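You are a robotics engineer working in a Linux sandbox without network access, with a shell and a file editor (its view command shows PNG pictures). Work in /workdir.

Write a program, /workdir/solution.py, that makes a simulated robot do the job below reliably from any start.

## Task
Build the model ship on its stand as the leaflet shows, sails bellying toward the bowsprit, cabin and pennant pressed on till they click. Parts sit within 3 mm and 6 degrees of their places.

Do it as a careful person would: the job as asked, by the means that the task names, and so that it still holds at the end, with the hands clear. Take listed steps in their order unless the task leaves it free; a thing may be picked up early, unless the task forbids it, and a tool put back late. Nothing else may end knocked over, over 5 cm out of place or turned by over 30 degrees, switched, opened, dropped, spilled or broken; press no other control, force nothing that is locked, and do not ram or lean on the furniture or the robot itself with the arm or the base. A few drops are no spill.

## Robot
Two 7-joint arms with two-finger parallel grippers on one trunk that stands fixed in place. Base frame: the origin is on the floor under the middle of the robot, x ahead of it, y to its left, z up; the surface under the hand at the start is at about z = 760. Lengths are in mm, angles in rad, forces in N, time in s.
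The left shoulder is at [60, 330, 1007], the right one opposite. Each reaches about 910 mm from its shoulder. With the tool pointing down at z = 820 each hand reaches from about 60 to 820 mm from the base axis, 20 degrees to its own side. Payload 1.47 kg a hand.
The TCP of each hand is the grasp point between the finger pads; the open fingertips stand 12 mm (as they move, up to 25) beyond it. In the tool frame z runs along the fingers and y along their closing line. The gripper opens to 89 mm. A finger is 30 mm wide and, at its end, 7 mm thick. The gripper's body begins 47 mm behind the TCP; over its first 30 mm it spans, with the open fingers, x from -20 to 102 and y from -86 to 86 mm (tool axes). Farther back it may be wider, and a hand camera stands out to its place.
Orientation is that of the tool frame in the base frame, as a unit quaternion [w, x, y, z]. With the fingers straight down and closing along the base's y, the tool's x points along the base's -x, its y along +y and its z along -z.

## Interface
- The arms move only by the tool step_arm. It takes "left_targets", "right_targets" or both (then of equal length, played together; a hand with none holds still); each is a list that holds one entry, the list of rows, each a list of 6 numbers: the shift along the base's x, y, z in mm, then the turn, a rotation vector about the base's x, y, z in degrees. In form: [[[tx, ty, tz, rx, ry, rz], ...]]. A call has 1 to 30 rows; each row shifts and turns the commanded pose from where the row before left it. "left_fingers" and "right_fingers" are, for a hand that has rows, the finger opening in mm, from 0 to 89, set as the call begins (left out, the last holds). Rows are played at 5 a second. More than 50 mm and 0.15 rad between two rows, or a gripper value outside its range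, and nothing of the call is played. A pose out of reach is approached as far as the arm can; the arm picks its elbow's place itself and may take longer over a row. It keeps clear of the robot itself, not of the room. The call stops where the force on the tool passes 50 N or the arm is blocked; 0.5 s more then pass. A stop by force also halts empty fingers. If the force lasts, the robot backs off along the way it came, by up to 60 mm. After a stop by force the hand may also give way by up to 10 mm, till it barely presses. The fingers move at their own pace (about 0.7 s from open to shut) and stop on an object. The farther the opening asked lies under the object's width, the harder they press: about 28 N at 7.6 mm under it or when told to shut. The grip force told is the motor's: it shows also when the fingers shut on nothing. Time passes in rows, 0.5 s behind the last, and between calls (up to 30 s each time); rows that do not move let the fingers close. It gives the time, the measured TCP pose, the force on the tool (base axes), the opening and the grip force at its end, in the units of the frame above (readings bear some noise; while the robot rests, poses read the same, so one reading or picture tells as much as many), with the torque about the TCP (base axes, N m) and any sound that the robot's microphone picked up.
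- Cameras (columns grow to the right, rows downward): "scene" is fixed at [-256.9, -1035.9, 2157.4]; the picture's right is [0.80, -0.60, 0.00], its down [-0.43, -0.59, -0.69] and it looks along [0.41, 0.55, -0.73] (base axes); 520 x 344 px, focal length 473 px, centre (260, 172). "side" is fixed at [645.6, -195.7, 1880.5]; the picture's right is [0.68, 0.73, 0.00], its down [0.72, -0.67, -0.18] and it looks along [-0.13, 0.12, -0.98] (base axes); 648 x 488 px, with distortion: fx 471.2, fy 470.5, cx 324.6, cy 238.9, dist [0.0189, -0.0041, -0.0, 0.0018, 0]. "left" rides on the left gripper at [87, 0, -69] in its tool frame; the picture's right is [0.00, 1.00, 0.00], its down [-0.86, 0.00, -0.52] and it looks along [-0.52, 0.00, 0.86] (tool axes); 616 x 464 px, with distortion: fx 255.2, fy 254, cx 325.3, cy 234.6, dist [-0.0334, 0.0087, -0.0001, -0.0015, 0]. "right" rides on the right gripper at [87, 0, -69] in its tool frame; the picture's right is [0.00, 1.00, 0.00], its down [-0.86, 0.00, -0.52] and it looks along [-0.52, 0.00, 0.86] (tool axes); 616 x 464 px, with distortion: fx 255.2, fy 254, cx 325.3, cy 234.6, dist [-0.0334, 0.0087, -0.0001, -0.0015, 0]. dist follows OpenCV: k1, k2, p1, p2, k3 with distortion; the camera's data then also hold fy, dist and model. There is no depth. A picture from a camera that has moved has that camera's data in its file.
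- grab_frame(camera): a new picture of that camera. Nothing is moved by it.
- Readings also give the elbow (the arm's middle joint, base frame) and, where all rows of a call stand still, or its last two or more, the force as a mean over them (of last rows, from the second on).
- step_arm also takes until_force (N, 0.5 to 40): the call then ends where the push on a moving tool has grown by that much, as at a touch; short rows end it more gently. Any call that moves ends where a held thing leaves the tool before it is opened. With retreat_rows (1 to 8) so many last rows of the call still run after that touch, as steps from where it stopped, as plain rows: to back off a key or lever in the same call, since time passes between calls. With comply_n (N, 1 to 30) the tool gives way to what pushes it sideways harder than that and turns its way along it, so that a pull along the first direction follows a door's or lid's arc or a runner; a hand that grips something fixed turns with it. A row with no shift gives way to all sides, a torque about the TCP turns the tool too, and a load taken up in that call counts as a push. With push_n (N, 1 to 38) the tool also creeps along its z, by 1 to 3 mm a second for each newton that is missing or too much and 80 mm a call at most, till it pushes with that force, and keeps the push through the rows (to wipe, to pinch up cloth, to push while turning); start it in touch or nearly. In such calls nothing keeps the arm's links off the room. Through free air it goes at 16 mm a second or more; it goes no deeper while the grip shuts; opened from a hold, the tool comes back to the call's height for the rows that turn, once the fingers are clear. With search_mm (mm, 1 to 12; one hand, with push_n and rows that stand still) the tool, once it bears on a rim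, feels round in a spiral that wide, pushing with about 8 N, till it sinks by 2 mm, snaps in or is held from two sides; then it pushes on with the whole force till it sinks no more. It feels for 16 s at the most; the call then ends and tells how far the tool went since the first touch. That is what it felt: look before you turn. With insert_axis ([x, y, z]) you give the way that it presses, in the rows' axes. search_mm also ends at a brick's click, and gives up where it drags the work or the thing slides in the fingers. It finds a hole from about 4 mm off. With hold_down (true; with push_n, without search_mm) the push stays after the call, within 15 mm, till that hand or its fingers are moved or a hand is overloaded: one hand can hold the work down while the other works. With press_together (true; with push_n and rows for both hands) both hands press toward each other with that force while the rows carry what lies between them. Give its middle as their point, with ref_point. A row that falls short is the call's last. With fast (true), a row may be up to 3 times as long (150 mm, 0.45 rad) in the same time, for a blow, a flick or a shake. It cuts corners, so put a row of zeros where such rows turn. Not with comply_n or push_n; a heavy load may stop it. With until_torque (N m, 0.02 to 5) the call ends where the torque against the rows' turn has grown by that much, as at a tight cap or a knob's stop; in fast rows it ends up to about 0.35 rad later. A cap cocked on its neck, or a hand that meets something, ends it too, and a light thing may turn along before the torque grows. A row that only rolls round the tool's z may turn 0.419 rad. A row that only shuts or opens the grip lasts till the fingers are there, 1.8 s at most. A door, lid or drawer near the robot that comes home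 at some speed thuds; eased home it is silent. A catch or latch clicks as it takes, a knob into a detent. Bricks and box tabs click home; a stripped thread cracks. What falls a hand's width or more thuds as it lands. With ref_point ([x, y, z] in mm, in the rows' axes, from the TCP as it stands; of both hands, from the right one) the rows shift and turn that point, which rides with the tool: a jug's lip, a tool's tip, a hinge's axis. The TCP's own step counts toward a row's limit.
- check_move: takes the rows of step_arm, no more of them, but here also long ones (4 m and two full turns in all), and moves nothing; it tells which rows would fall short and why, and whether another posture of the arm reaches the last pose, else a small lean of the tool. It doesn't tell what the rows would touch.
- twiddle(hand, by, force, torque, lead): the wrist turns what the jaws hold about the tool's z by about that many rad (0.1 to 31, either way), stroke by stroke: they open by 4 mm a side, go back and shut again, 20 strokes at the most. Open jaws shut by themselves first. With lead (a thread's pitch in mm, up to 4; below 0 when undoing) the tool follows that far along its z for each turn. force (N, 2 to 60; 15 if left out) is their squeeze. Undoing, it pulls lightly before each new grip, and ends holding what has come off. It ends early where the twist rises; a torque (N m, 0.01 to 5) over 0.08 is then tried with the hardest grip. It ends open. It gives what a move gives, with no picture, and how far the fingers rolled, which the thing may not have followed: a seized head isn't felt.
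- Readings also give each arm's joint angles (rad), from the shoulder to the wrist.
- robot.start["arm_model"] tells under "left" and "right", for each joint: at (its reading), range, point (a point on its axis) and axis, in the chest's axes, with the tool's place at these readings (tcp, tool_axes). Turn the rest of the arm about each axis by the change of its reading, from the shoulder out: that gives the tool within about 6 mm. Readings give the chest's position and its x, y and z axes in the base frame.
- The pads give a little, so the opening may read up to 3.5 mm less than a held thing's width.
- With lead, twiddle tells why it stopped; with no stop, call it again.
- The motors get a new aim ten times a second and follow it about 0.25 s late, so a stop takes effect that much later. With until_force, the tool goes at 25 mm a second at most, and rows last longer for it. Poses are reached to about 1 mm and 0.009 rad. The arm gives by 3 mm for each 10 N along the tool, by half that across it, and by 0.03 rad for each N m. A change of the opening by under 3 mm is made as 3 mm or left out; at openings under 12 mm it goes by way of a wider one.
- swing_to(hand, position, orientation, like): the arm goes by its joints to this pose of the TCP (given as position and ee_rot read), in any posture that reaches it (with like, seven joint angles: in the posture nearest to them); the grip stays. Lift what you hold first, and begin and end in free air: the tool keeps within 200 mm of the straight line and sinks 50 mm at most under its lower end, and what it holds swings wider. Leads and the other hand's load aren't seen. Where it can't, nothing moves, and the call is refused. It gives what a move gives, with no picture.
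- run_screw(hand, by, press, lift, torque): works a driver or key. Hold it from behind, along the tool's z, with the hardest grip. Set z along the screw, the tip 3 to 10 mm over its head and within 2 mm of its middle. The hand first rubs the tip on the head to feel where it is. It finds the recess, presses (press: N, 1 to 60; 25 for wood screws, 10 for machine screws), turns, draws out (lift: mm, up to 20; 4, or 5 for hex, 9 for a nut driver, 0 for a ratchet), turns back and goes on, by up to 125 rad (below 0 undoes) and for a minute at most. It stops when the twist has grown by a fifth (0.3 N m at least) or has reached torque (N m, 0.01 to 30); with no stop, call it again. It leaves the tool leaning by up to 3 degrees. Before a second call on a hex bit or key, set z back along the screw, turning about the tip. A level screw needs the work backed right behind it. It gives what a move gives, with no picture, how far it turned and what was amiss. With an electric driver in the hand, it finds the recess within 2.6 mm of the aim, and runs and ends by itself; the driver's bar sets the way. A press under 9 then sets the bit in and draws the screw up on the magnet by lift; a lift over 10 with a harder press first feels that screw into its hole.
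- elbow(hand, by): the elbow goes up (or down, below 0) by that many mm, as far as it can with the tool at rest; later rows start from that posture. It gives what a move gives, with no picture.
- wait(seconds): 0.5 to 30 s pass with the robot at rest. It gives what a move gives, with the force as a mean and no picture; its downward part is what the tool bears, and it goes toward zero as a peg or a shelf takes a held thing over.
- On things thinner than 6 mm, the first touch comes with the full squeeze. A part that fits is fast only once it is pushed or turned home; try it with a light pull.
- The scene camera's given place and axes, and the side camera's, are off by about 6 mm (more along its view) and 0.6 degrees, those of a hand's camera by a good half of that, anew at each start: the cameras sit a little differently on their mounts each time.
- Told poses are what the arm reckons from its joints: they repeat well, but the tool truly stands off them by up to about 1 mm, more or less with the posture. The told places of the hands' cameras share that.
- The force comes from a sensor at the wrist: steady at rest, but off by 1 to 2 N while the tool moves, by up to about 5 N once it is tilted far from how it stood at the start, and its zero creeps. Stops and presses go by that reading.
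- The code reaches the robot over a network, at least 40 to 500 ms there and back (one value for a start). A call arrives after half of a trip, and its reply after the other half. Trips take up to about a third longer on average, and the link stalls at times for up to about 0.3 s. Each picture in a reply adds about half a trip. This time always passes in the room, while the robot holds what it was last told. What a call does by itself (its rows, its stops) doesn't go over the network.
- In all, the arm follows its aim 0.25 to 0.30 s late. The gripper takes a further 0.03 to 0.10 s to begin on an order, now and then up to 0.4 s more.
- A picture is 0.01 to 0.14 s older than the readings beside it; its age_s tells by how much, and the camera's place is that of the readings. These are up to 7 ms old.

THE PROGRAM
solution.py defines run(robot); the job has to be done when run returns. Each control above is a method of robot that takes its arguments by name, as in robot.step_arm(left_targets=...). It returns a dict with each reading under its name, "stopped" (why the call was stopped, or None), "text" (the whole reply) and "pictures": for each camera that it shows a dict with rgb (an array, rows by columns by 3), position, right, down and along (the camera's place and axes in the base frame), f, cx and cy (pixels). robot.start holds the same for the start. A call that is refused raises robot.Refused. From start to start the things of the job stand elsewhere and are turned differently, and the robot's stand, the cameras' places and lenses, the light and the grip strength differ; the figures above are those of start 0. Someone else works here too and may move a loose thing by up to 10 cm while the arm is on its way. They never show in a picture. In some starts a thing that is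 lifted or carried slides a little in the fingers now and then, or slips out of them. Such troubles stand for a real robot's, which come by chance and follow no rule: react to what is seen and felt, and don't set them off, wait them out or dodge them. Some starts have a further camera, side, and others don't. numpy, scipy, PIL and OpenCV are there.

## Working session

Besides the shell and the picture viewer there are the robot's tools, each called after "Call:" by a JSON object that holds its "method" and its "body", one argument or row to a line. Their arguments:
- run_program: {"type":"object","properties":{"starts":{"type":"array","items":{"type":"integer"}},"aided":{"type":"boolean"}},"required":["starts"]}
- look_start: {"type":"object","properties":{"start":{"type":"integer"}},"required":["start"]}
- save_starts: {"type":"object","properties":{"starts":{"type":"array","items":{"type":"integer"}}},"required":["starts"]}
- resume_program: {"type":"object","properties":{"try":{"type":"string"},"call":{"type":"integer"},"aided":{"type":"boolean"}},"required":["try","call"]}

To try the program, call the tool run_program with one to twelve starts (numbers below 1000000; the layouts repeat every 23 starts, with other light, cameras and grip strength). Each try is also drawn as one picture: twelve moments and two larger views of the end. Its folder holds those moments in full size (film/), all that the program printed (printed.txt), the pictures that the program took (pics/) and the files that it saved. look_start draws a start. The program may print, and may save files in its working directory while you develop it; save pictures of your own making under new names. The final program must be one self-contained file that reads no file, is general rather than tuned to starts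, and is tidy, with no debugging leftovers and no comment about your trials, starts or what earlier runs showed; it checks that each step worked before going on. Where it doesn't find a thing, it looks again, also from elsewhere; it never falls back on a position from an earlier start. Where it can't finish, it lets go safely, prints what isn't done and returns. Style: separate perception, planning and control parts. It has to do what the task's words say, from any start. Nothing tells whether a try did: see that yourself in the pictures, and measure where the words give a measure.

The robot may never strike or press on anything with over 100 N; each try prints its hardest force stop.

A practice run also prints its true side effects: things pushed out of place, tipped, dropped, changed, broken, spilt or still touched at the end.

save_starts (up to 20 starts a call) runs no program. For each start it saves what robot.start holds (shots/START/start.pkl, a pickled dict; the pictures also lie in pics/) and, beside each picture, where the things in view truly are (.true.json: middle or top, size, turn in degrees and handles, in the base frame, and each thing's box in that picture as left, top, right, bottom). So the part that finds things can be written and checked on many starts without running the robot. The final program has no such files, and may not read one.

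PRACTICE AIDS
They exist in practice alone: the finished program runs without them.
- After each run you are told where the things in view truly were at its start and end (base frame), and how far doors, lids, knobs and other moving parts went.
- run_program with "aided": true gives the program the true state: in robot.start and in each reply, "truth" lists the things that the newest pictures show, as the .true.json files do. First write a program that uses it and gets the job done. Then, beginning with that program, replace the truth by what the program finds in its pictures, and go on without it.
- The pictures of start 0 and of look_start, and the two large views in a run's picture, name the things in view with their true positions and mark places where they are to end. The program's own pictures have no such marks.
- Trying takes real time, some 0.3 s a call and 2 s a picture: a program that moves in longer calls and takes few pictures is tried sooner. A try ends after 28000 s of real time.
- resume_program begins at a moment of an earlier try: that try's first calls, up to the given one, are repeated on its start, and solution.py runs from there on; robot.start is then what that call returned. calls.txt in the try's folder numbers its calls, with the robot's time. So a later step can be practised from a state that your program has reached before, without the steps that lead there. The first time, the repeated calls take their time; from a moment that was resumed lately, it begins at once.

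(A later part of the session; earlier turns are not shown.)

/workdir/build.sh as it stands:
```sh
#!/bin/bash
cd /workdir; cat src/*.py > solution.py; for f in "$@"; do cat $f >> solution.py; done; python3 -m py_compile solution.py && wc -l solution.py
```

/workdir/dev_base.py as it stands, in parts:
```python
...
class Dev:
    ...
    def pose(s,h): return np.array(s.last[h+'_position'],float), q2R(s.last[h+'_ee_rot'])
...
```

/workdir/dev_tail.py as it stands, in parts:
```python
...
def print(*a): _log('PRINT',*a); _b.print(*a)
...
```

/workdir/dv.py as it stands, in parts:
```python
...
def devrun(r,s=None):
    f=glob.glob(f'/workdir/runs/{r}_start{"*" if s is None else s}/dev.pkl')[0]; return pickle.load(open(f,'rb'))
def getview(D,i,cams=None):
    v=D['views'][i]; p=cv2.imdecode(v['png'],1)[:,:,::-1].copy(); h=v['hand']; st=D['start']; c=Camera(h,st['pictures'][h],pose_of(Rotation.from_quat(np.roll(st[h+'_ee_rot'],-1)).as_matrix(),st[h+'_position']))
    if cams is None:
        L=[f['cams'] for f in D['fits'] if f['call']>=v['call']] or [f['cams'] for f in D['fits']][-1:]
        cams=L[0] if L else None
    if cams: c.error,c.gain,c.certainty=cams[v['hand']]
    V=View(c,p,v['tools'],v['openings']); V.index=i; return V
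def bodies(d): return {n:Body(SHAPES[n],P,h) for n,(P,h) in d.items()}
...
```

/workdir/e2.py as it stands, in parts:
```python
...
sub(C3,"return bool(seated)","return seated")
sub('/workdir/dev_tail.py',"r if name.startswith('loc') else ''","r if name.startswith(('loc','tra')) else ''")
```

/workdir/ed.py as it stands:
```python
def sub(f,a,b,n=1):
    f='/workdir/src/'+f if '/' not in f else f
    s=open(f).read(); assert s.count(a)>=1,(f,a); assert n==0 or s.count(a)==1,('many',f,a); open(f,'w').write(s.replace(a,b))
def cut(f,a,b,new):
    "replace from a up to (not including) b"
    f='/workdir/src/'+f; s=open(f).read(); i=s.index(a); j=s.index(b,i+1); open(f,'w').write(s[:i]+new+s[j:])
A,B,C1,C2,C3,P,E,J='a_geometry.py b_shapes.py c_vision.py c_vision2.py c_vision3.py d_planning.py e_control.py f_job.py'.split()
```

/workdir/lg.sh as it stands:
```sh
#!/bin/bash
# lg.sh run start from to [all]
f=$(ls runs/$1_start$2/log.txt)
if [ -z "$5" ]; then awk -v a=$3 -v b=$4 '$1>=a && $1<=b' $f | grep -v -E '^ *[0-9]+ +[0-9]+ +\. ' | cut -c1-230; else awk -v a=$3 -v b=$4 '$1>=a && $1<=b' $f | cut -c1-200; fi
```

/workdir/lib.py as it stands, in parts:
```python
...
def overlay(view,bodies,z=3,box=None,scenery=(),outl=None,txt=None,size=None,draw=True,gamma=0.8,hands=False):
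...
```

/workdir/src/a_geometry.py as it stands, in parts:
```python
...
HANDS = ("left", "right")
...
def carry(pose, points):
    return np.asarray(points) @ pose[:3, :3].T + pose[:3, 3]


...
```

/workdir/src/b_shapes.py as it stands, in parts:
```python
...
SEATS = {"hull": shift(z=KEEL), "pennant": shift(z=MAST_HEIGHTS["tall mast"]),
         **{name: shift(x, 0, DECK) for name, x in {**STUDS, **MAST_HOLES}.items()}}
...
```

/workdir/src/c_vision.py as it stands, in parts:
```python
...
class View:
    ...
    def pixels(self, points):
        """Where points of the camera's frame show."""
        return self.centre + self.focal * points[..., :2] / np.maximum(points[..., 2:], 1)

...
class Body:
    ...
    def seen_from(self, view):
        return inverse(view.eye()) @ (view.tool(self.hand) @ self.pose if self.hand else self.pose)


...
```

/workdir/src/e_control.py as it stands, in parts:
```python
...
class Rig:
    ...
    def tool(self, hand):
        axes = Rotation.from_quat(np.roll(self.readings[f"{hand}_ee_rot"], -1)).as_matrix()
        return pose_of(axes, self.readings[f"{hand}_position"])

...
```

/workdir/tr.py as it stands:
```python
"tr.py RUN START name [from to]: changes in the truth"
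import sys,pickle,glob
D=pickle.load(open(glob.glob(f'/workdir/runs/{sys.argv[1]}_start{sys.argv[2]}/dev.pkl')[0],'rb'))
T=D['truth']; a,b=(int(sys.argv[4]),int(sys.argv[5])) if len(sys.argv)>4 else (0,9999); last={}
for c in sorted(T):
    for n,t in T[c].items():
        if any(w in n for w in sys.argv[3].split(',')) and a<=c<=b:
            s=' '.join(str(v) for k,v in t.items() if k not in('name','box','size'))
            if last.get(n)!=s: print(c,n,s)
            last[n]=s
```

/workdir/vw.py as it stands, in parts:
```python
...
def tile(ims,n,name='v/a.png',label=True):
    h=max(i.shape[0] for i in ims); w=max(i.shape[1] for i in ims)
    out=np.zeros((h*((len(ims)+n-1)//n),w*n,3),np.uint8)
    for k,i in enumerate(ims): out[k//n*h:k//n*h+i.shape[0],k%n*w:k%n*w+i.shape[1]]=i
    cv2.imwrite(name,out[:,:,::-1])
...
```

Call:
{"method": "resume_program", "body": {
  "try": "015_start4",
  "call": 568,
  "aided": true
}}

```text
start 4: the program crashed; ended at 949 s after 0 calls; force stops 0; side effects: none; picture: runs/016_start4/film.png
truly, at the start (base frame, mm): ship stand middle [647.0, 5.0, 784.0], turned 80.0 degrees; ship hull middle [719.0, 296.0, 796.0], turned -89.0 degrees; short mast middle [527.0, -237.0, 772.0], turned -139.0 degrees; tall mast middle [729.0, -381.0, 782.0], turned 35.0 degrees; middle mast middle [759.0, -199.0, 782.0], turned 85.0 degrees; bowsprit middle [600.0, 174.0, 799.0], turned 120.0 degrees; stern cabin middle [649.0, 275.0, 782.0], turned 172.0 degrees; pennant cap middle [620.0, 470.0, 765.0], turned 171.0 degrees; ship parts board middle [659.0, 290.0, 771.0], turned -89.0 degrees; ship parts board middle [665.0, -305.0, 774.0], turned -90.0 degrees
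truly, at the end (base frame, mm): ship stand middle [599.0, -19.0, 784.0], turned -90.0 degrees; ship hull middle [599.0, -19.0, 823.0], turned -91.0 degrees; short mast middle [596.0, 22.0, 888.0], turned -91.0 degrees; tall mast middle [591.0, -35.0, 928.0], turned -91.0 degrees; middle mast middle [593.0, -77.0, 905.0], turned -92.0 degrees; bowsprit middle [597.0, -136.0, 870.0], turned -91.0 degrees; stern cabin middle [600.0, 75.0, 853.0], turned 89.0 degrees; pennant cap middle [620.0, 470.0, 765.0], turned 171.0 degrees; leaflet middle [930.0, -20.0, 893.0], turned -90.0 degrees; ship parts board middle [665.0, -305.0, 774.0], turned -90.0 degrees
Traceback (most recent call last):
  File "solution.py", line 2585, in run
    _START.update({k:v for k,v in robot.start.items() if k!='pictures'},pictures={h:robot.start['pictures'][h] for h in HANDS} if 'left' in robot.start.get('pictures',{}) else {})
                                                                                    ~~~~~~~~~~~~~~~~~~~~~~~^^^
KeyError: 'right'
```

```bash
cd /workdir && python3 - <<'E'
from ed import *
sub('/workdir/dev_tail.py',"if 'left' in robot.start.get('pictures',{}) else {})","if set(HANDS)<=set(robot.start.get('pictures') or {}) else {})")
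E
python3 mkres.py 015 4 568
```

```text
2606 solution.py
put_on
```

Call:
{"method": "resume_program", "body": {
  "try": "015_start4",
  "call": 568,
  "aided": true
}}

```text
start 4: the program ran to its end; ended at 1457 s after 275 calls; force stops 0; side effects: ship pennant on the floor; picture: runs/017_start4/film.png
truly, at the start (base frame, mm): ship stand middle [647.0, 5.0, 784.0], turned 80.0 degrees; ship hull middle [719.0, 296.0, 796.0], turned -89.0 degrees; short mast middle [527.0, -237.0, 772.0], turned -139.0 degrees; tall mast middle [729.0, -381.0, 782.0], turned 35.0 degrees; middle mast middle [759.0, -199.0, 782.0], turned 85.0 degrees; bowsprit middle [600.0, 174.0, 799.0], turned 120.0 degrees; stern cabin middle [649.0, 275.0, 782.0], turned 172.0 degrees; pennant cap middle [620.0, 470.0, 765.0], turned 171.0 degrees; ship parts board middle [659.0, 290.0, 771.0], turned -89.0 degrees; ship parts board middle [665.0, -305.0, 774.0], turned -90.0 degrees
truly, at the end (base frame, mm): ship stand middle [599.0, -19.0, 784.0], turned -90.0 degrees; ship hull middle [598.0, -19.0, 823.0], turned -90.0 degrees; short mast middle [594.0, 21.0, 888.0], turned -90.0 degrees; tall mast middle [595.0, -29.0, 928.0], turned -92.0 degrees; middle mast middle [594.0, -78.0, 905.0], turned -89.0 degrees; bowsprit middle [597.0, -136.0, 870.0], turned -92.0 degrees; stern cabin middle [598.0, 75.0, 853.0], turned 90.0 degrees; pennant cap middle [196.0, -222.0, 17.0], turned -25.0 degrees; ship parts board middle [665.0, -305.0, 774.0], turned -90.0 degrees
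Setback: there is no way to move the pennant.
Setback: there is no way to move the pennant.
Setback: the pennant or the ship has shifted.
Setback: the pennant does not sit in its place.
^^^^^^^^^^^^^^^^^^^^^^^^^^^^^^^^^^^^^^^^^^^^^^^^^^^^^^^^^^^^
  File "solution.py", line 939, in identify
    return best_of(examine(views, Body(shape, pose), slack, known) for pose, _ in search(views, shape, habit, region, known))
                                                                                  ~~~~~~^^^^^^^^^^^^^^^^^^^^^^^^^^^^^^^^^^^^
  File "solution.py", line 798, in search
    share = tries // (len(views) * len(habit.colours) * len(habit.rests))
            ~~~~~~^^~~~~~~~~~~~~~~~~~~~~~~~~~~~~~~~~~~~~~~~~~~~~~~~~~~~~~
ZeroDivisionError: integer division or modulo by zero
```

```bash
cd /workdir && ./lg.sh 017 4 568 850 | cut -c1-200; python3 tr.py 017 4 pennant,tall 568 850 | tail -42
```

```text
568     0 PUT_ON pennant
568     0  UNBLOCK pennant [ 599.  -19. 1023.] h-91
568     0   FIND pennant
568     0    LOOK_AT  290 3
578   964    FIT0 sight v[0,1,2]  q0 0.61 best 0.63/118 n53 pennant [ 0.4 -1.1  0.7 -2.5 19.9 -0.5] 
578   964   LAY_ASIDE pennant
578   964    RAISED there is no way to move the pennant ['lay_aside', 'g', 'relay']
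578   964 PRINT Setback: there is no way to move the pennant.
578   964 RECOVER
579   969 PUT_ON pennant
579   969  UNBLOCK pennant [ 599.  -19. 1023.] h-91
579   969   FIND pennant
579   969    LOOK_AT  290 3
588   981    FIT1 sight v[3,4,5]  q0 0.69 best 0.69/119 n27 pennant [ 0.4  0.3 -0.1 -0.5  2.9 -0.5] 
588   981   LAY_ASIDE pennant
588   981    RAISED there is no way to move the pennant ['lay_aside', 'g', 'relay']
588   981 PRINT Setback: there is no way to move the pennant.
588   981 RECOVER
589   986 PUT_ON pennant
589   986  UNBLOCK pennant [ 599.  -19. 1023.] h-91
589   986   FIND pennant
589   986    LOOK_AT  290 3
598   998    FIT2 sight v[6,7,8]  q0 0.64 best 0.64/122 n27 pennant [-0.1 -0.1  0.3 -0.8  2.1  0.2] 
598   998   LAY_ASIDE pennant
598   998    relay pennant 3s
598   998    TAKE pennant <left w15 at[-7. 23.  9.] z[ 0.3 -0.9  0.4] y[ 1.   0.3 -0. ] c4.7>
611  1018     FIT3 sight v[9,10,11]  q0 0.62 best 0.62/179 n27 pennant [-0.2 -0.5  2.1  0.3  0.1 -0.1] 
618  1031     FIT4 track v[12] False q0 0.44 best 0.53/49 n9 pennant [ 0.1  0.2 -0.3 -0.3 -0.7  0.3] 
618  1031    fetching pennant 3s
618  1031    fetching pennant 4s
618  1031    fetching pennant 4s
618  1031    fetching pennant 4s
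618  1031    fetching pennant 4s
618  1031    fetching pennant 4s
618  1031    layby pennant 26s
618  1031    SET_DOWN pennant <left w14 at[-7. 23.  9.] z[ 0.3 -0.9  0.4] y[ 1.   0.3 -0. ] c4.9> [640. 394. 808.] h-2
623  1068     FIT5 track v[13] False q0 0.55 best 0.59/49 n9 pennant [-0.5 -0.1  0.1 -0.8  0.9 -0.7] 
625  1072     RELEASE pennant
638  1085     FIT6 sight v[14,15,16]  q0 0.01 best 0.83/192 n84 pennant [  0.2 -43.8 -31.7  55.4  76.3  56.5] 3s
638  1085  fetching pennant 4s
638  1085  TAKE pennant <left w15 at[ -7. -19.   5.] z[0.3 0.9 0. ] y[-0.9  0.3 -0. ] c3.0>
652  1110   FIT7 sight v[17,18,19]  q0 0.68 best 0.68/193 n27 pennant [ 1.3 -0.6 -1.3  5.4  0.6  0.9] 
659  1123   FIT8 track v[20] False q0 0.43 best 0.50/41 n9 pennant [-0.5  0.3  0.2 -0.  -0.4  0. ] 
661  1127  TAKE pennant <right w3 at[-3.  0. 48.] z[-0.3  0.  -1. ] y[-0. -1. -0.] c3.2>
662  1128   path right 2s
674  1145   FIT9 track v[21,22,23] True q0 0.17 best 0.48/169 n9 pennant [-0.8 -0.2  2.3  2.3 -0.7  1. ] 
682  1159   FIT10 track v[24] False q0 0.49 best 0.56/72 n9 pennant [-0.5  0.2  0.6 -0.2 -2.6  0.4] 
684  1163  LINE_UP pennant <right w3 at[-3. -0. 48.] z[-0.2  0.  -1. ] y[ 0. -1. -0.] c3.2>
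685  1163   REFUSED swing_to was refused: it found no way there; nothing moved
690  1170   REFUSED swing_to was refused: it found no way there; nothing moved
705  1188   FIT11 track v[27] False q0 0.41 best 0.48/73 n9 pennant [-1.6 -0.3  2.4  0.5 -2.   0.3] 
705  1188   FIT12 review_mast v[25,26,27]  q0 0.13 best 0.71/801 n15 tall mast [-0.6 -0.5  2.2  4.4 -1.8  0.6] 4s
705  1188   FIT13 locate_ship v[25,26,27] True q0 0.79 best 0.79/358 n1 stand [-0.9 -0.4 -0.9  0.2  0.  -0.1] 12s
705  1188   FIT14 measure v[25,26,27]  q0.51/216 q0.71/810 pennant [-0.7 -0.   1.4 -0.1  1.   0.7] tall mast [-0.  -0.1  0.2  0.   0.   0. ] stand [ 0.  -0.2  0.1 -0.   0.  -0. ] 
705  1188  RAISED the pennant or the ship has shifted ['put_on']
705  1188 PRINT Setback: the pennant or the ship has shifted.
705  1188 RECOVER
706  1203 STRAIGHTEN tall mast
720  1222  FIT15 review_mast v[28,29,30]  q0 0.68 best 0.68/744 n8 tall mast [0. 0. 0. 0. 0. 0.] 
720  1222  FIT16 review_mast v[28,29,30]  q0 0.67 best 0.67/475 n8 middle mast [0. 0. 0. 0. 0. 0.] 
720  1222  FIT17 locate_ship v[28,29,30] True q0 0.73 best 0.73/437 n1 stand [ 0.9  1.2  0.7 -0.  -0.   0.1] 5s
739  1254 FIT18 review_mast v[31,32,33]  q0 0.69 best 0.69/878 n8 tall mast [0. 0. 0. 0. 0. 0.] 
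739  1254 FIT19 review_mast v[31,32,33]  q0 0.67 best 0.67/395 n8 middle mast [0. 0. 0. 0. 0. 0.] 
739  1254 FIT20 locate_ship v[31,32,33] True q0 0.70 best 0.70/275 n1 stand [-0.  -0.2 -0.5  0.   0.   0.1] 5s
739  1254 FIT21 measure v[31,32,33]  q0.69/873 tall mast [ 0.  -0.7  1.1 -0.1 -0.   0.2] stand [-0.1 -0.3  0.4 -0.1  0.1 -0. ] 
739  1254 JUDGE tall mast True off seat [ 0.6 -0.   0.7  0.1 -0.   0.3]
739  1254 PUT_ON pennant
740  1263  LINE_UP pennant <right w3 at[-1. -1. 51.] z[-0.2 -0.  -1. ] y[ 0. -1. -0.] c3.5>
750  1273   FIT22 track v[36] False q0 0.50 best 0.53/69 n9 pennant [ 0.4  0.  -0.4  0.2  1.9  0.6] 
750  1273   FIT23 locate_ship v[34,35,36] True q0 0.85 best 0.85/101 n1 stand [-0.8 -0.8 -0.9  0.2 -0.  -0. ] 2s
750  1273   FIT24 measure v[34,35,36]  q0.54/204 q0.78/922 pennant [ 0.  -0.   0.3  0.1  2.1  0.3] tall mast [-0.1 -0.1  0.4  0.1  0.1  0.1] stand [ 0.1 -0.5  0.3 -0.1 -0.1 -0.1] 
753  1279   FIT25 track v[37] False q0 0.49 best 0.52/64 n9 pennant [-0.2 -0.1  0.3 -0.  -0.3 -0.1] 
753  1279   FIT26 measure v[34,35,37]  q0.52/201 q0.79/977 pennant [ 0.2  0.  -0.2  0.1  0.9  0.2] tall mast [ 0.1  0.2 -0.2  0.   0.  -0. ] stand [ 0.2  0.1  0.1  0.  -0.  -0.1] 
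753  1279  INSERT pennant
771  1304  RELEASE pennant
784  1317  FIT27 review_mast v[38,39,40]  q0 0.12 best 0.75/771 n15 tall mast [-1.3 -1.5  0.6  3.9 -1.1  1. ] 3s
784  1317  FIT28 review_mast v[38,39,40]  q0 0.64 best 0.74/627 n15 middle mast [ 0.4 -1.   0.5  0.1  0.   2.5] 2s
784  1317  FIT29 locate_ship v[38,39,40] False q0 0.74 best 0.74/170 n1 stand [0. 0. 0. 0. 0. 0.] 11s
784  1317  FIT30 measure v[38,39,40]  q0.06/188 q0.75/726 pennant [ 1.8 -1.2 -0.7 -0.5 -0.6 -0.2] tall mast [ 0.  -0.1 -0.  -0.1 -0.  -0. ] stand [-1.2  0.1 -1.8 -0.1  0.2  0.9] 
784  1317  JUDGE pennant None off seat [-0.   4.9  4.5  1.5  0.3 -0.2]
784  1317  LOOK_AT  200 3
794  1342  FIT31 review_mast v[41,42,43]  q0 0.64 best 0.65/563 n8 tall mast [0. 0. 0. 0. 0. 0.] 
794  1342  FIT32 review_mast v[41,42,43]  q0 0.59 best 0.59/484 n8 middle mast [0. 0. 0. 0. 0. 0.] 
794  1342  FIT33 review_mast v[41,42,43]  q0 0.61 best 0.61/307 n8 short mast [0. 0. 0. 0. 0. 0.] 
794  1342  FIT34 locate_ship v[41,42,43] True q0 0.61 best 0.61/307 n8 stand [-0.3  1.9 -0.1  0.2  0.1 -0.2] 13s
794  1342  FIT35 measure v[41,42,43]  q0.07/166 q0.65/578 pennant [ 2.1  1.3  0.6  0.2 -0.4 -0.3] tall mast [ 0.9  0.7 -0.6  0.1 -0.1 -0.9] stand [-0.1 -0.3 -1.   0.1 -0.   0.2] 
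794  1342  JUDGE pennant None off seat [-2.6  4.9  6.3  1.1  0.7  0.6]
794  1342  RAISED the pennant does not sit in its place ['put_on', 'check', 'confirm']
794  1342 PRINT Setback: the pennant does not sit in its place.
794  1342 RECOVER
795  1357 STRAIGHTEN tall mast
809  1377  FIT36 locate_ship v[44,45,46] True q0 0.81 best 0.81/262 n1 stand [ 1.4 -1.3  2.5 -0.2 -0.1 -0.5] 2s
828  1407 FIT37 review_mast v[47,48,49]  q0 0.69 best 0.71/578 n8 middle mast [0. 0. 0. 0. 0. 0.] 
828  1407 FIT38 locate_ship v[47,48,49] True q0 0.74 best 0.74/152 n1 stand [-1.3  0.4 -1.7  0.1  0.2  0.4] 4s
828  1407 FIT39 measure v[47,48,49]  q0.76/1018 tall mast [ 0.4 -1.1  1.9  0.  -0.2 -1. ] stand [ 0.  -0.1  0.1 -0.1  0.  -0. ] 2s
828  1407 JUDGE tall mast True off seat [ 1.2  0.3  1.8  0.2  0.1 -0.9]
828  1407 FIND pennant
828  1407  LOOK_AT  290 3
831  1416   path right 7s
836  1431   path right 3s
842  1443  FIT40 sight v[50,51,52]  q0 0.04 best 0.13/86 n284 pennant ('[565.  18. 881.] h-30', 143) 11s
842  1443  LOOK_AT  177.1798232102026 4
843  1456 Traceback (most recent call last):
843  1456 cpu 156 MB 332
707 pennant cap [648.0, -499.0, 1036.0] -91.0 16 [1012.0, 1060.0]
708 pennant cap [648.0, -498.0, 1036.0] -91.0 16 [1012.0, 1060.0]
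709 pennant cap [648.0, -498.0, 1036.0] -92.0 16 [1012.0, 1060.0]
710 pennant cap [648.0, -498.0, 1036.0] -91.0 16 [1012.0, 1060.0]
718 pennant cap [648.0, -498.0, 1036.0] -91.0 16 [1012.0, 1061.0]
719 pennant cap [648.0, -498.0, 1036.0] -91.0 16 [1012.0, 1060.0]
724 tall mast [591.0, -35.0, 928.0] -91.0 4 [821.0, 1035.0]
725 tall mast [596.0, -28.0, 929.0] -91.0 0 [823.0, 1034.0]
726 tall mast [596.0, -28.0, 928.0] -91.0 0 [823.0, 1033.0]
727 tall mast [596.0, -29.0, 928.0] -91.0 1 [823.0, 1034.0]
728 tall mast [595.0, -28.0, 928.0] -91.0 0 [823.0, 1033.0]
740 pennant cap [648.0, -497.0, 1036.0] -91.0 16 [1012.0, 1060.0]
741 pennant cap [600.0, -34.0, 1087.0] -91.0 5 [1066.0, 1109.0]
742 pennant cap [565.0, -35.0, 1086.0] -91.0 5 [1065.0, 1108.0]
743 pennant cap [565.0, -34.0, 1087.0] -91.0 5 [1065.0, 1108.0]
745 pennant cap [600.0, -68.0, 1080.0] -91.0 5 [1058.0, 1101.0]
746 pennant cap [600.0, -69.0, 1080.0] -91.0 5 [1059.0, 1102.0]
748 pennant cap [599.0, -32.0, 1087.0] -91.0 5 [1066.0, 1108.0]
749 pennant cap [599.0, -32.0, 1087.0] -91.0 5 [1066.0, 1109.0]
751 pennant cap [599.0, -35.0, 1066.0] -90.0 0 [1046.0, 1087.0]
752 pennant cap [599.0, -35.0, 1066.0] -90.0 1 [1045.0, 1086.0]
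754 pennant cap [599.0, -35.0, 1063.0] -90.0 0 [1043.0, 1083.0]
755 pennant cap [599.0, -35.0, 1053.0] -90.0 0 [1033.0, 1073.0]
757 pennant cap [598.0, -35.0, 1053.0] -90.0 0 [1033.0, 1073.0]
758 pennant cap [599.0, -35.0, 1053.0] -90.0 0 [1033.0, 1073.0]
760 pennant cap [599.0, -35.0, 1053.0] -90.0 1 [1032.0, 1073.0]
763 pennant cap [599.0, -35.0, 1052.0] -90.0 1 [1032.0, 1073.0]
764 pennant cap [600.0, -35.0, 1052.0] -90.0 1 [1032.0, 1073.0]
766 tall mast [596.0, -28.0, 928.0] -91.0 0 [823.0, 1033.0]
766 pennant cap [600.0, -34.0, 1052.0] -90.0 1 [1032.0, 1073.0]
767 pennant cap [600.0, -35.0, 1052.0] -90.0 1 [1032.0, 1073.0]
770 pennant cap [601.0, -35.0, 1052.0] -90.0 1 [1032.0, 1073.0]
771 tall mast [596.0, -28.0, 928.0] -91.0 1 [823.0, 1033.0]
772 tall mast [596.0, -27.0, 928.0] -91.0 1 [823.0, 1034.0]
772 pennant cap [602.0, -34.0, 1053.0] -90.0 1 [1032.0, 1073.0]
773 tall mast [592.0, -23.0, 929.0] -90.0 4 [822.0, 1036.0]
773 pennant cap [361.0, -172.0, 516.0] 178.0 143 [489.0, 544.0]
774 tall mast [592.0, -36.0, 928.0] -90.0 4 [821.0, 1035.0]
774 pennant cap [196.0, -222.0, 17.0] -25.0 90 [-2.0, 36.0]
814 tall mast [595.0, -28.0, 928.0] -92.0 0 [823.0, 1033.0]
816 tall mast [594.0, -28.0, 928.0] -92.0 1 [823.0, 1033.0]
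817 tall mast [595.0, -29.0, 928.0] -92.0 0 [823.0, 1033.0]
```

```bash
cd /workdir && export OMP_NUM_THREADS=1 OPENBLAS_NUM_THREADS=1; ./lg.sh 017 4 750 775 all | cut -c1-170; cat > t39.py <<'E'
from dv import *
D=devrun('017',4)
F=D['fits'][26]; B=bodies(F['after']); ims=[]
for i,st in zip(F['views'],F['strays']):
    v=getview(D,i,F['cams']); v.stray=st
    c=v.pixels(carry(B['pennant'].seen_from(v),[0,0,-2])); 
    ims.append(overlay(v,[B['pennant'],B['tall mast']],box=np.r_[c-[70,60],c+[70,60]],z=4,txt=i))
ims.append(overlay(v,[B['pennant'],B['tall mast']],box=np.r_[c-[70,60],c+[70,60]],z=4,draw=False))
tile(ims,2)
print(B['pennant'].pose, v.tool('right')@B['pennant'].pose, B['tall mast'].pose@SEATS['pennant'])
E
python3 t39.py
```

```text
750  1273   FIT22 track v[36] False q0 0.50 best 0.53/69 n9 pennant [ 0.4  0.  -0.4  0.2  1.9  0.6] 
750  1273   FIT23 locate_ship v[34,35,36] True q0 0.85 best 0.85/101 n1 stand [-0.8 -0.8 -0.9  0.2 -0.  -0. ] 2s
750  1273   FIT24 measure v[34,35,36]  q0.54/204 q0.78/922 pennant [ 0.  -0.   0.3  0.1  2.1  0.3] tall mast [-0.1 -0.1  0.4  0.1  0.1  0.1] stand [ 0.1 -0.5  0.3 -0.1 -0
751  1278   . step_ R [ 598.8  -24.7 1093.7] F [-0.6  0.5 -0.4] w 2.8    
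753  1279   FIT25 track v[37] False q0 0.49 best 0.52/64 n9 pennant [-0.2 -0.1  0.3 -0.  -0.3 -0.1] 
753  1279   FIT26 measure v[34,35,37]  q0.52/201 q0.79/977 pennant [ 0.2  0.  -0.2  0.1  0.9  0.2] tall mast [ 0.1  0.2 -0.2  0.   0.  -0. ] stand [ 0.2  0.1  0.1  0.  -0
753  1279  INSERT pennant
754  1282   . step_ R [ 598.9  -24.9 1090.2] F [-0.7  0.7 -0.9] w 2.8    
755  1286   . step_ R [ 598.8  -24.4 1080.2] F [-0.6  0.7  0.1] w 2.8 {'until_force': 4.0}  17 (right hand): TOUCH; the commanded pose now lies on  
756  1288   . step_ R [ 599.1  -24.1 1080.1] F [-0.7  0.6  0.6] w 2.8 {'until_force': 7.0}  9 (right hand): TOUCH; the commanded pose now lies on t 
757  1289  . step_ R [ 598.4  -24.8 1080.4] F [-0.6  0.8  1.6] w 2.8    
758  1290  . step_ R [ 598.6  -24.8 1080.3] F [-0.4  0.7  3. ] w 2.8    
759  1292  . step_ R [ 598.6  -24.8 1080.3] F [-0.5  0.7  4.2] w 2.8    
760  1292  . step_ R [ 598.7  -24.7 1080.2] F [-0.6  0.8  5.2] w 2.8    
761  1294  . step_ R [ 598.8  -24.6 1080.2] F [-0.8  0.7  6.4] w 2.8    
762  1295  . step_ R [ 598.9  -24.4 1079.9] F [-0.8  0.5  7.3] w 2.8    
763  1296  . step_ R [ 599.2  -24.2 1079.9] F [-0.8  0.5  8.6] w 2.8    
764  1297  . step_ R [ 599.2  -24.4 1079.8] F [-0.8  0.6  9.8] w 2.8    
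765  1298  . step_ R [ 599.2  -24.5 1079.8] F [-0.8  0.5 10.7] w 2.8    
766  1299  . step_ R [ 599.9  -24.3 1080. ] F [-1.1  0.4 12. ] w 2.8    
767  1300  . step_ R [ 599.8  -24.5 1079.9] F [-1.1  0.4 13. ] w 2.8    
768  1301  . step_ R [ 599.9  -24.6 1079.9] F [-1.   0.4 14.1] w 2.8    
769  1302  . step_ R [ 600.   -24.6 1079.9] F [-1.1  0.4 15.3] w 2.8    
770  1303  . step_ R [ 600.1  -24.6 1079.9] F [-1.1  0.4 16.4] w 2.8    
771  1304  . step_ R [ 600.2  -24.5 1079.8] F [-1.1  0.4 17.6] w 2.8    
771  1304  RELEASE pennant
772  1305   . step_ R [ 601.1  -24.  1080.3] F [-0.5  0.6  1.5] w 2.8    
773  1306   . step_ R [ 601.2  -23.9 1079.4] F [-0.5  0.7 -0.6] w 14.8 {'right_fingers': 15.2}   
774  1308   . step_ R [ 601.   -42.4 1140.8] F [-0.5  0.6 -1. ] w 14.8  {'heard': 'thud'}  
775  1310  . step_ R [ 600.9  -42.2 1141.1] F [-0.5  0.7 -0.8] w 88.8 {'right_fingers': 89.0}   
[[ 0.96  0.04 -0.28 11.48]
 [ 0.04 -1.   -0.   -0.32]
 [-0.28 -0.01 -0.96 49.98]
 [ 0.    0.    0.    1.  ]] [[  -0.02    1.      0.    599.04]
 [  -1.     -0.02    0.02  -22.64]
 [   0.02   -0.      1.   1041.67]
 [   0.      0.      0.      1.  ]] [[  -0.02    1.     -0.    599.16]
 [  -1.     -0.02    0.01  -22.27]
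 [   0.01    0.      1.   1023.96]
 [   0.      0.      0.      1.  ]]
```

View /workdir/v/a.png

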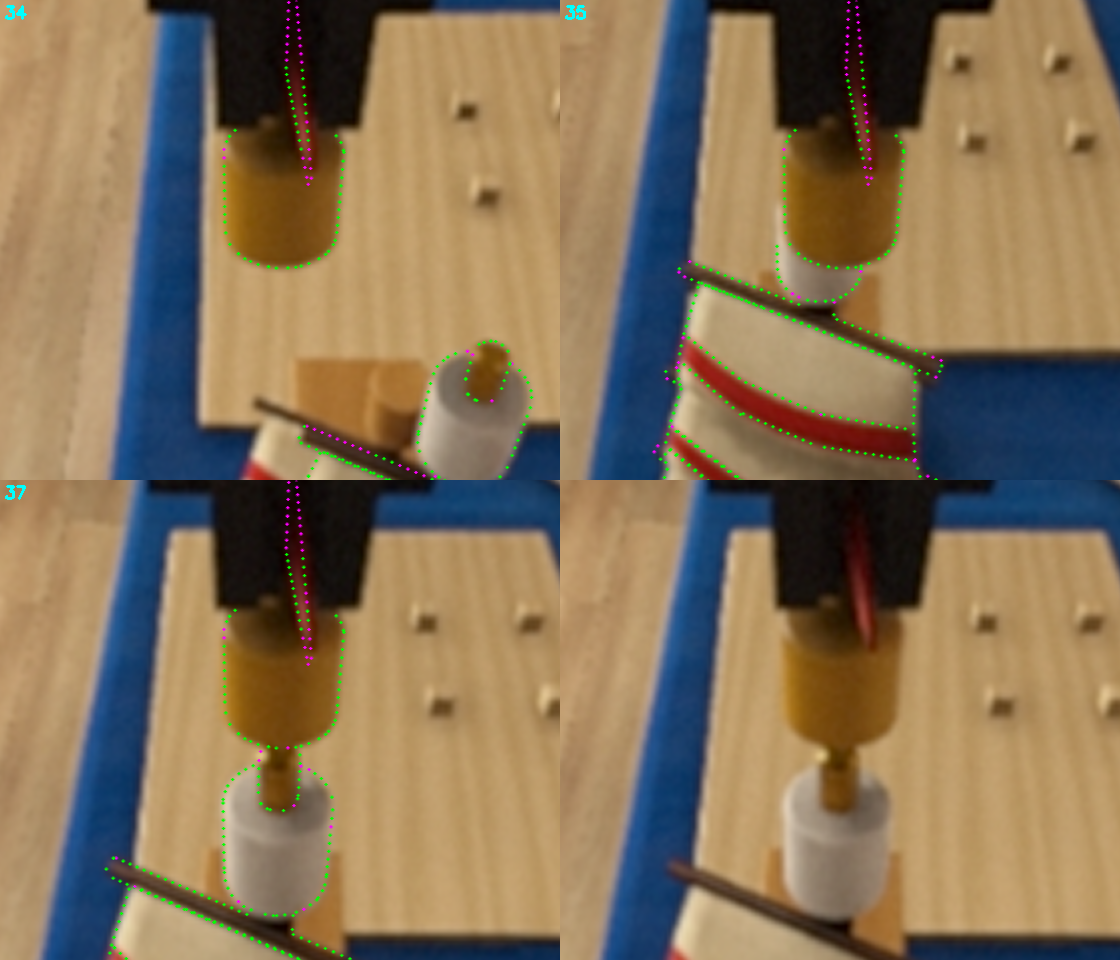

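```bash
cd /workdir && for s in 0 1 2 3; do for p in pennant cabin bowsprit; do grep -B3 -A7 "INSERT $p" runs/015_start$s/log.txt | grep -v -E "FIT|RELEASE" | head -$([ $p = pennant ] && echo 9 || echo 6) | cut -c1-125 | sed "s/'until_force'//; s/step_//; s/  */ /g"; done; echo; done
```

```text
658 1044 . R [ 578.7 -56.7 1072.1] F [-0.2 -0.2 0.1] w 14.8 
660 1045 INSERT pennant
661 1047 . R [ 578.1 -56. 1069.3] F [-0.1 -0.1 0.1] w 14.8 
662 1052 . R [ 578.9 -55.6 1053.2] F [0.3 0. 0.4] w 14.8 {: 4.0} 25 (right hand): TOUCH; the command
663 1053 . R [ 578.4 -56.3 1053. ] F [0.3 0.1 1.6] w 14.8 
664 1054 . R [ 578.6 -56. 1052.9] F [ 0.2 -0.1 3.6] w 14.8 
665 1056 . R [ 578.7 -55.9 1052.9] F [0. 0.4 4.7] w 14.8 
666 1057 . R [ 578.9 -55.7 1052.6] F [0. 0. 5.9] w 14.8 
667 1058 . R [ 579.1 -55.6 1052.6] F [-0.2 -0.1 7.2] w 14.8 
147 235 . L [582.3 34.2 888.5] F [-0.2 -0.3 -0.1] w 47.7 
149 236 INSERT cabin
150 237 . L [582.2 34.5 886. ] F [ 0. -0.3 -0.4] w 47.7 
151 240 . L [582.2 34.5 878.2] F [-0.6 -0.6 -0.4] w 47.7 {: 4.0} 12 (left hand): TOUCH; the commande
152 244 . L [583. 34.4 872.8] F [-0.7 -0.3 0.9] w 47.7 {: 7.0} 15 (left hand): TOUCH; the commande
153 245 . L [583. 34.4 872.8] F [-0.8 -0.4 1.1] w 47.7 
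238 360 . R [ 581.6 -152.7 887.7] F [ 0.3 -0.5 0.1] w 18.1 
240 361 INSERT bowsprit
241 362 . R [ 581.4 -152.5 883.8] F [-0.1 -0.5 -0.1] w 18.1 
242 367 . R [ 581.2 -152.4 869.5] F [-0.3 0.5 1.9] w 18.1 {: 4.0} 24 (right hand): TOUCH; the comm
243 368 . R [ 581.2 -152.7 869.3] F [-0.4 0.4 2.1] w 18.1 
244 369 . R [ 580.8 -152.3 868.5] F [-0.3 -0.3 -0.1] w 31.5 {'right_fingers': 31.7} 

652 1264 . R [ 578.2 -81.3 1068. ] F [ 0.2 0.2 -0.2] w 14.8 
654 1266 INSERT pennant
655 1268 . R [ 579. -81.3 1065. ] F [ 0.3 0.3 -0.3] w 14.8 
656 1274 . R [ 578.9 -80.9 1050.6] F [0.4 0.4 0.6] w 14.8 {: 4.0} 23 (right hand): TOUCH; the command
657 1275 . R [ 579. -80.9 1050.5] F [0.4 0.3 1.7] w 14.8 
658 1276 . R [ 579. -80.9 1050.4] F [0.3 0.2 3.5] w 14.8 
659 1277 . R [ 579.1 -80.9 1050.4] F [0.2 0.3 5. ] w 14.8 
660 1278 . R [ 579.3 -80.8 1050.3] F [0.2 0.1 6.1] w 14.8 
661 1280 . R [ 579.1 -80.8 1050.3] F [0.3 0.3 7.4] w 14.8 
189 339 . L [580. 16.9 886.1] F [0.5 0. 0.5] w 45.5 
191 340 INSERT cabin
192 342 . L [579.8 17.1 882.9] F [0. 0.1 0.2] w 45.5 
193 347 . L [580.4 17.5 872.1] F [ 0.2 -0.3 1.3] w 45.5 {: 4.0} 19 (left hand): TOUCH; the commande
194 348 . L [580.5 17.7 872. ] F [ 0.1 -0.4 1.3] w 45.5 
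195 349 . L [580.5 17.7 871.9] F [0.2 0. 0.2] w 62.4 {'left_fingers': 62.7} 
279 482 . L [ 578.7 -171.6 890. ] F [0. 0.3 0.5] w 17.9 
281 483 INSERT bowsprit
282 484 . L [ 578.5 -172.4 886. ] F [0. 0.1 0.2] w 17.9 
283 490 . L [ 578.2 -172.4 870.5] F [0.2 0.5 2.4] w 17.9 {: 4.0} 24 (left hand): TOUCH; the commande
284 491 . L [ 578.1 -172.6 870.6] F [0.2 0.5 2.3] w 17.9 
285 492 . L [ 578. -172.9 869.7] F [-0.1 0. 0.5] w 31.7 {'left_fingers': 31.7} 

635 1261 . R [ 575.6 -103.6 1067.6] F [-0.3 0.1 -0.4] w 14.8 
637 1262 INSERT pennant
638 1265 . R [ 575.9 -103.7 1063.8] F [-0.3 -0.2 -0.6] w 14.8 
639 1270 . R [ 575.8 -103.9 1051.3] F [-0.5 0. 0.6] w 14.8 {: 4.0} 21 (right hand): TOUCH; the comm
640 1272 . R [ 575.7 -103.9 1051.2] F [-0.5 -0.2 1.6] w 14.8 
641 1273 . R [ 575.7 -103.9 1051. ] F [-0.6 -0.2 3.2] w 14.8 
642 1274 . R [ 575.7 -103.7 1050.8] F [-0.6 -0.1 4.4] w 14.8 
643 1275 . R [ 575.8 -103.6 1050.6] F [-0.8 -0.2 5.8] w 14.8 
644 1277 . R [ 576. -103.3 1050.6] F [-1. -0.4 7.1] w 14.8 
144 263 . L [578. -7.9 888.1] F [ 0.2 -0.2 -0.3] w 47.6 
146 264 INSERT cabin
147 266 . L [578. -7.7 884.3] F [ 0.1 -0.1 -0.2] w 47.6 
148 271 . L [578.1 -7.9 872.4] F [0. 0. 1.1] w 47.6 {: 4.0} 20 (left hand): TOUCH; the commanded p
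149 272 . L [578.1 -8. 872.4] F [-0.2 0. 0.8] w 47.6 
150 274 . L [578.1 -8. 872.3] F [ 0. -0.2 0. ] w 65.6 {'left_fingers': 65.1} 
234 412 . R [ 574. -191.8 889.8] F [-0.5 -0.2 0. ] w 18.0 
236 414 INSERT bowsprit
237 416 . R [ 574. -191.6 885.6] F [ 0.1 -0.2 -0.2] w 18.0 
238 421 . R [ 574.2 -192. 871. ] F [-0.2 -0.1 0.2] w 18.0 {: 4.0} 24 (right hand): TOUCH; the comm
239 422 . R [ 574.2 -192. 871. ] F [-0.2 -0.1 0.2] w 18.0 
240 424 . R [ 574.2 -192. 870.9] F [-0.2 -0.3 -0.2] w 31.6 {'right_fingers': 31.7} 

587 1022 . L [ 499.1 56.9 1068.5] F [ 0.2 -0.7 -0.1] w 14.9 
589 1023 INSERT pennant
590 1026 . L [ 498.7 57.1 1066. ] F [ 0.1 -0.6 0.2] w 14.9 
591 1031 . L [ 499.1 57.2 1049.9] F [ 0.1 -0.7 1. ] w 14.9 {: 4.0} 24 (left hand): TOUCH; the comma
592 1032 . L [ 499.1 57.3 1049.8] F [-0.1 -0.4 2. ] w 14.9 
593 1034 . L [ 499.1 57.4 1049.7] F [-0.4 -0.3 3.9] w 14.9 
594 1035 . L [ 498.4 56.8 1049.9] F [-0.1 -0.4 5.1] w 14.9 
595 1036 . L [ 498.7 56.7 1049.7] F [-0.4 -0.2 6.4] w 14.9 
596 1037 . L [ 498.7 57.2 1049.6] F [-0.2 -0.4 7.6] w 14.9 
146 252 . L [499.2 147.8 888.2] F [-0.1 -0.3 -0.3] w 45.6 
148 253 INSERT cabin
149 254 . L [498.1 147.3 884.9] F [ 0. -0.1 -0.1] w 45.6 
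150 258 . L [499. 147.8 877.2] F [0. 0.5 0.1] w 45.6 {: 4.0} 14 (left hand): TOUCH; the commanded p
151 260 . L [499.2 147.7 877. ] F [-0.4 1.4 2.7] w 45.6 {: 7.0} 7 (left hand): TOUCH; the commanded
152 261 . L [498.1 147.2 884.1] F [ 0. -0.2 0.2] w 45.6 
242 406 . R [497.8 -35.7 885. ] F [0. 0.2 0.1] w 18.0 
244 408 INSERT bowsprit
245 409 . R [497.6 -35.4 882. ] F [ 0. 0.4 -0.1] w 18.0 
246 414 . R [497.7 -35.4 869.3] F [ 0.2 -0.7 1.2] w 18.0 {: 4.0} 19 (right hand): TOUCH; the command
247 415 . R [497.7 -35.4 869.3] F [ 0. -0.3 0.6] w 18.0 
248 416 . R [497.7 -35.4 869.3] F [0. 0.3 0.5] w 31.7 {'right_fingers': 31.7} 
```

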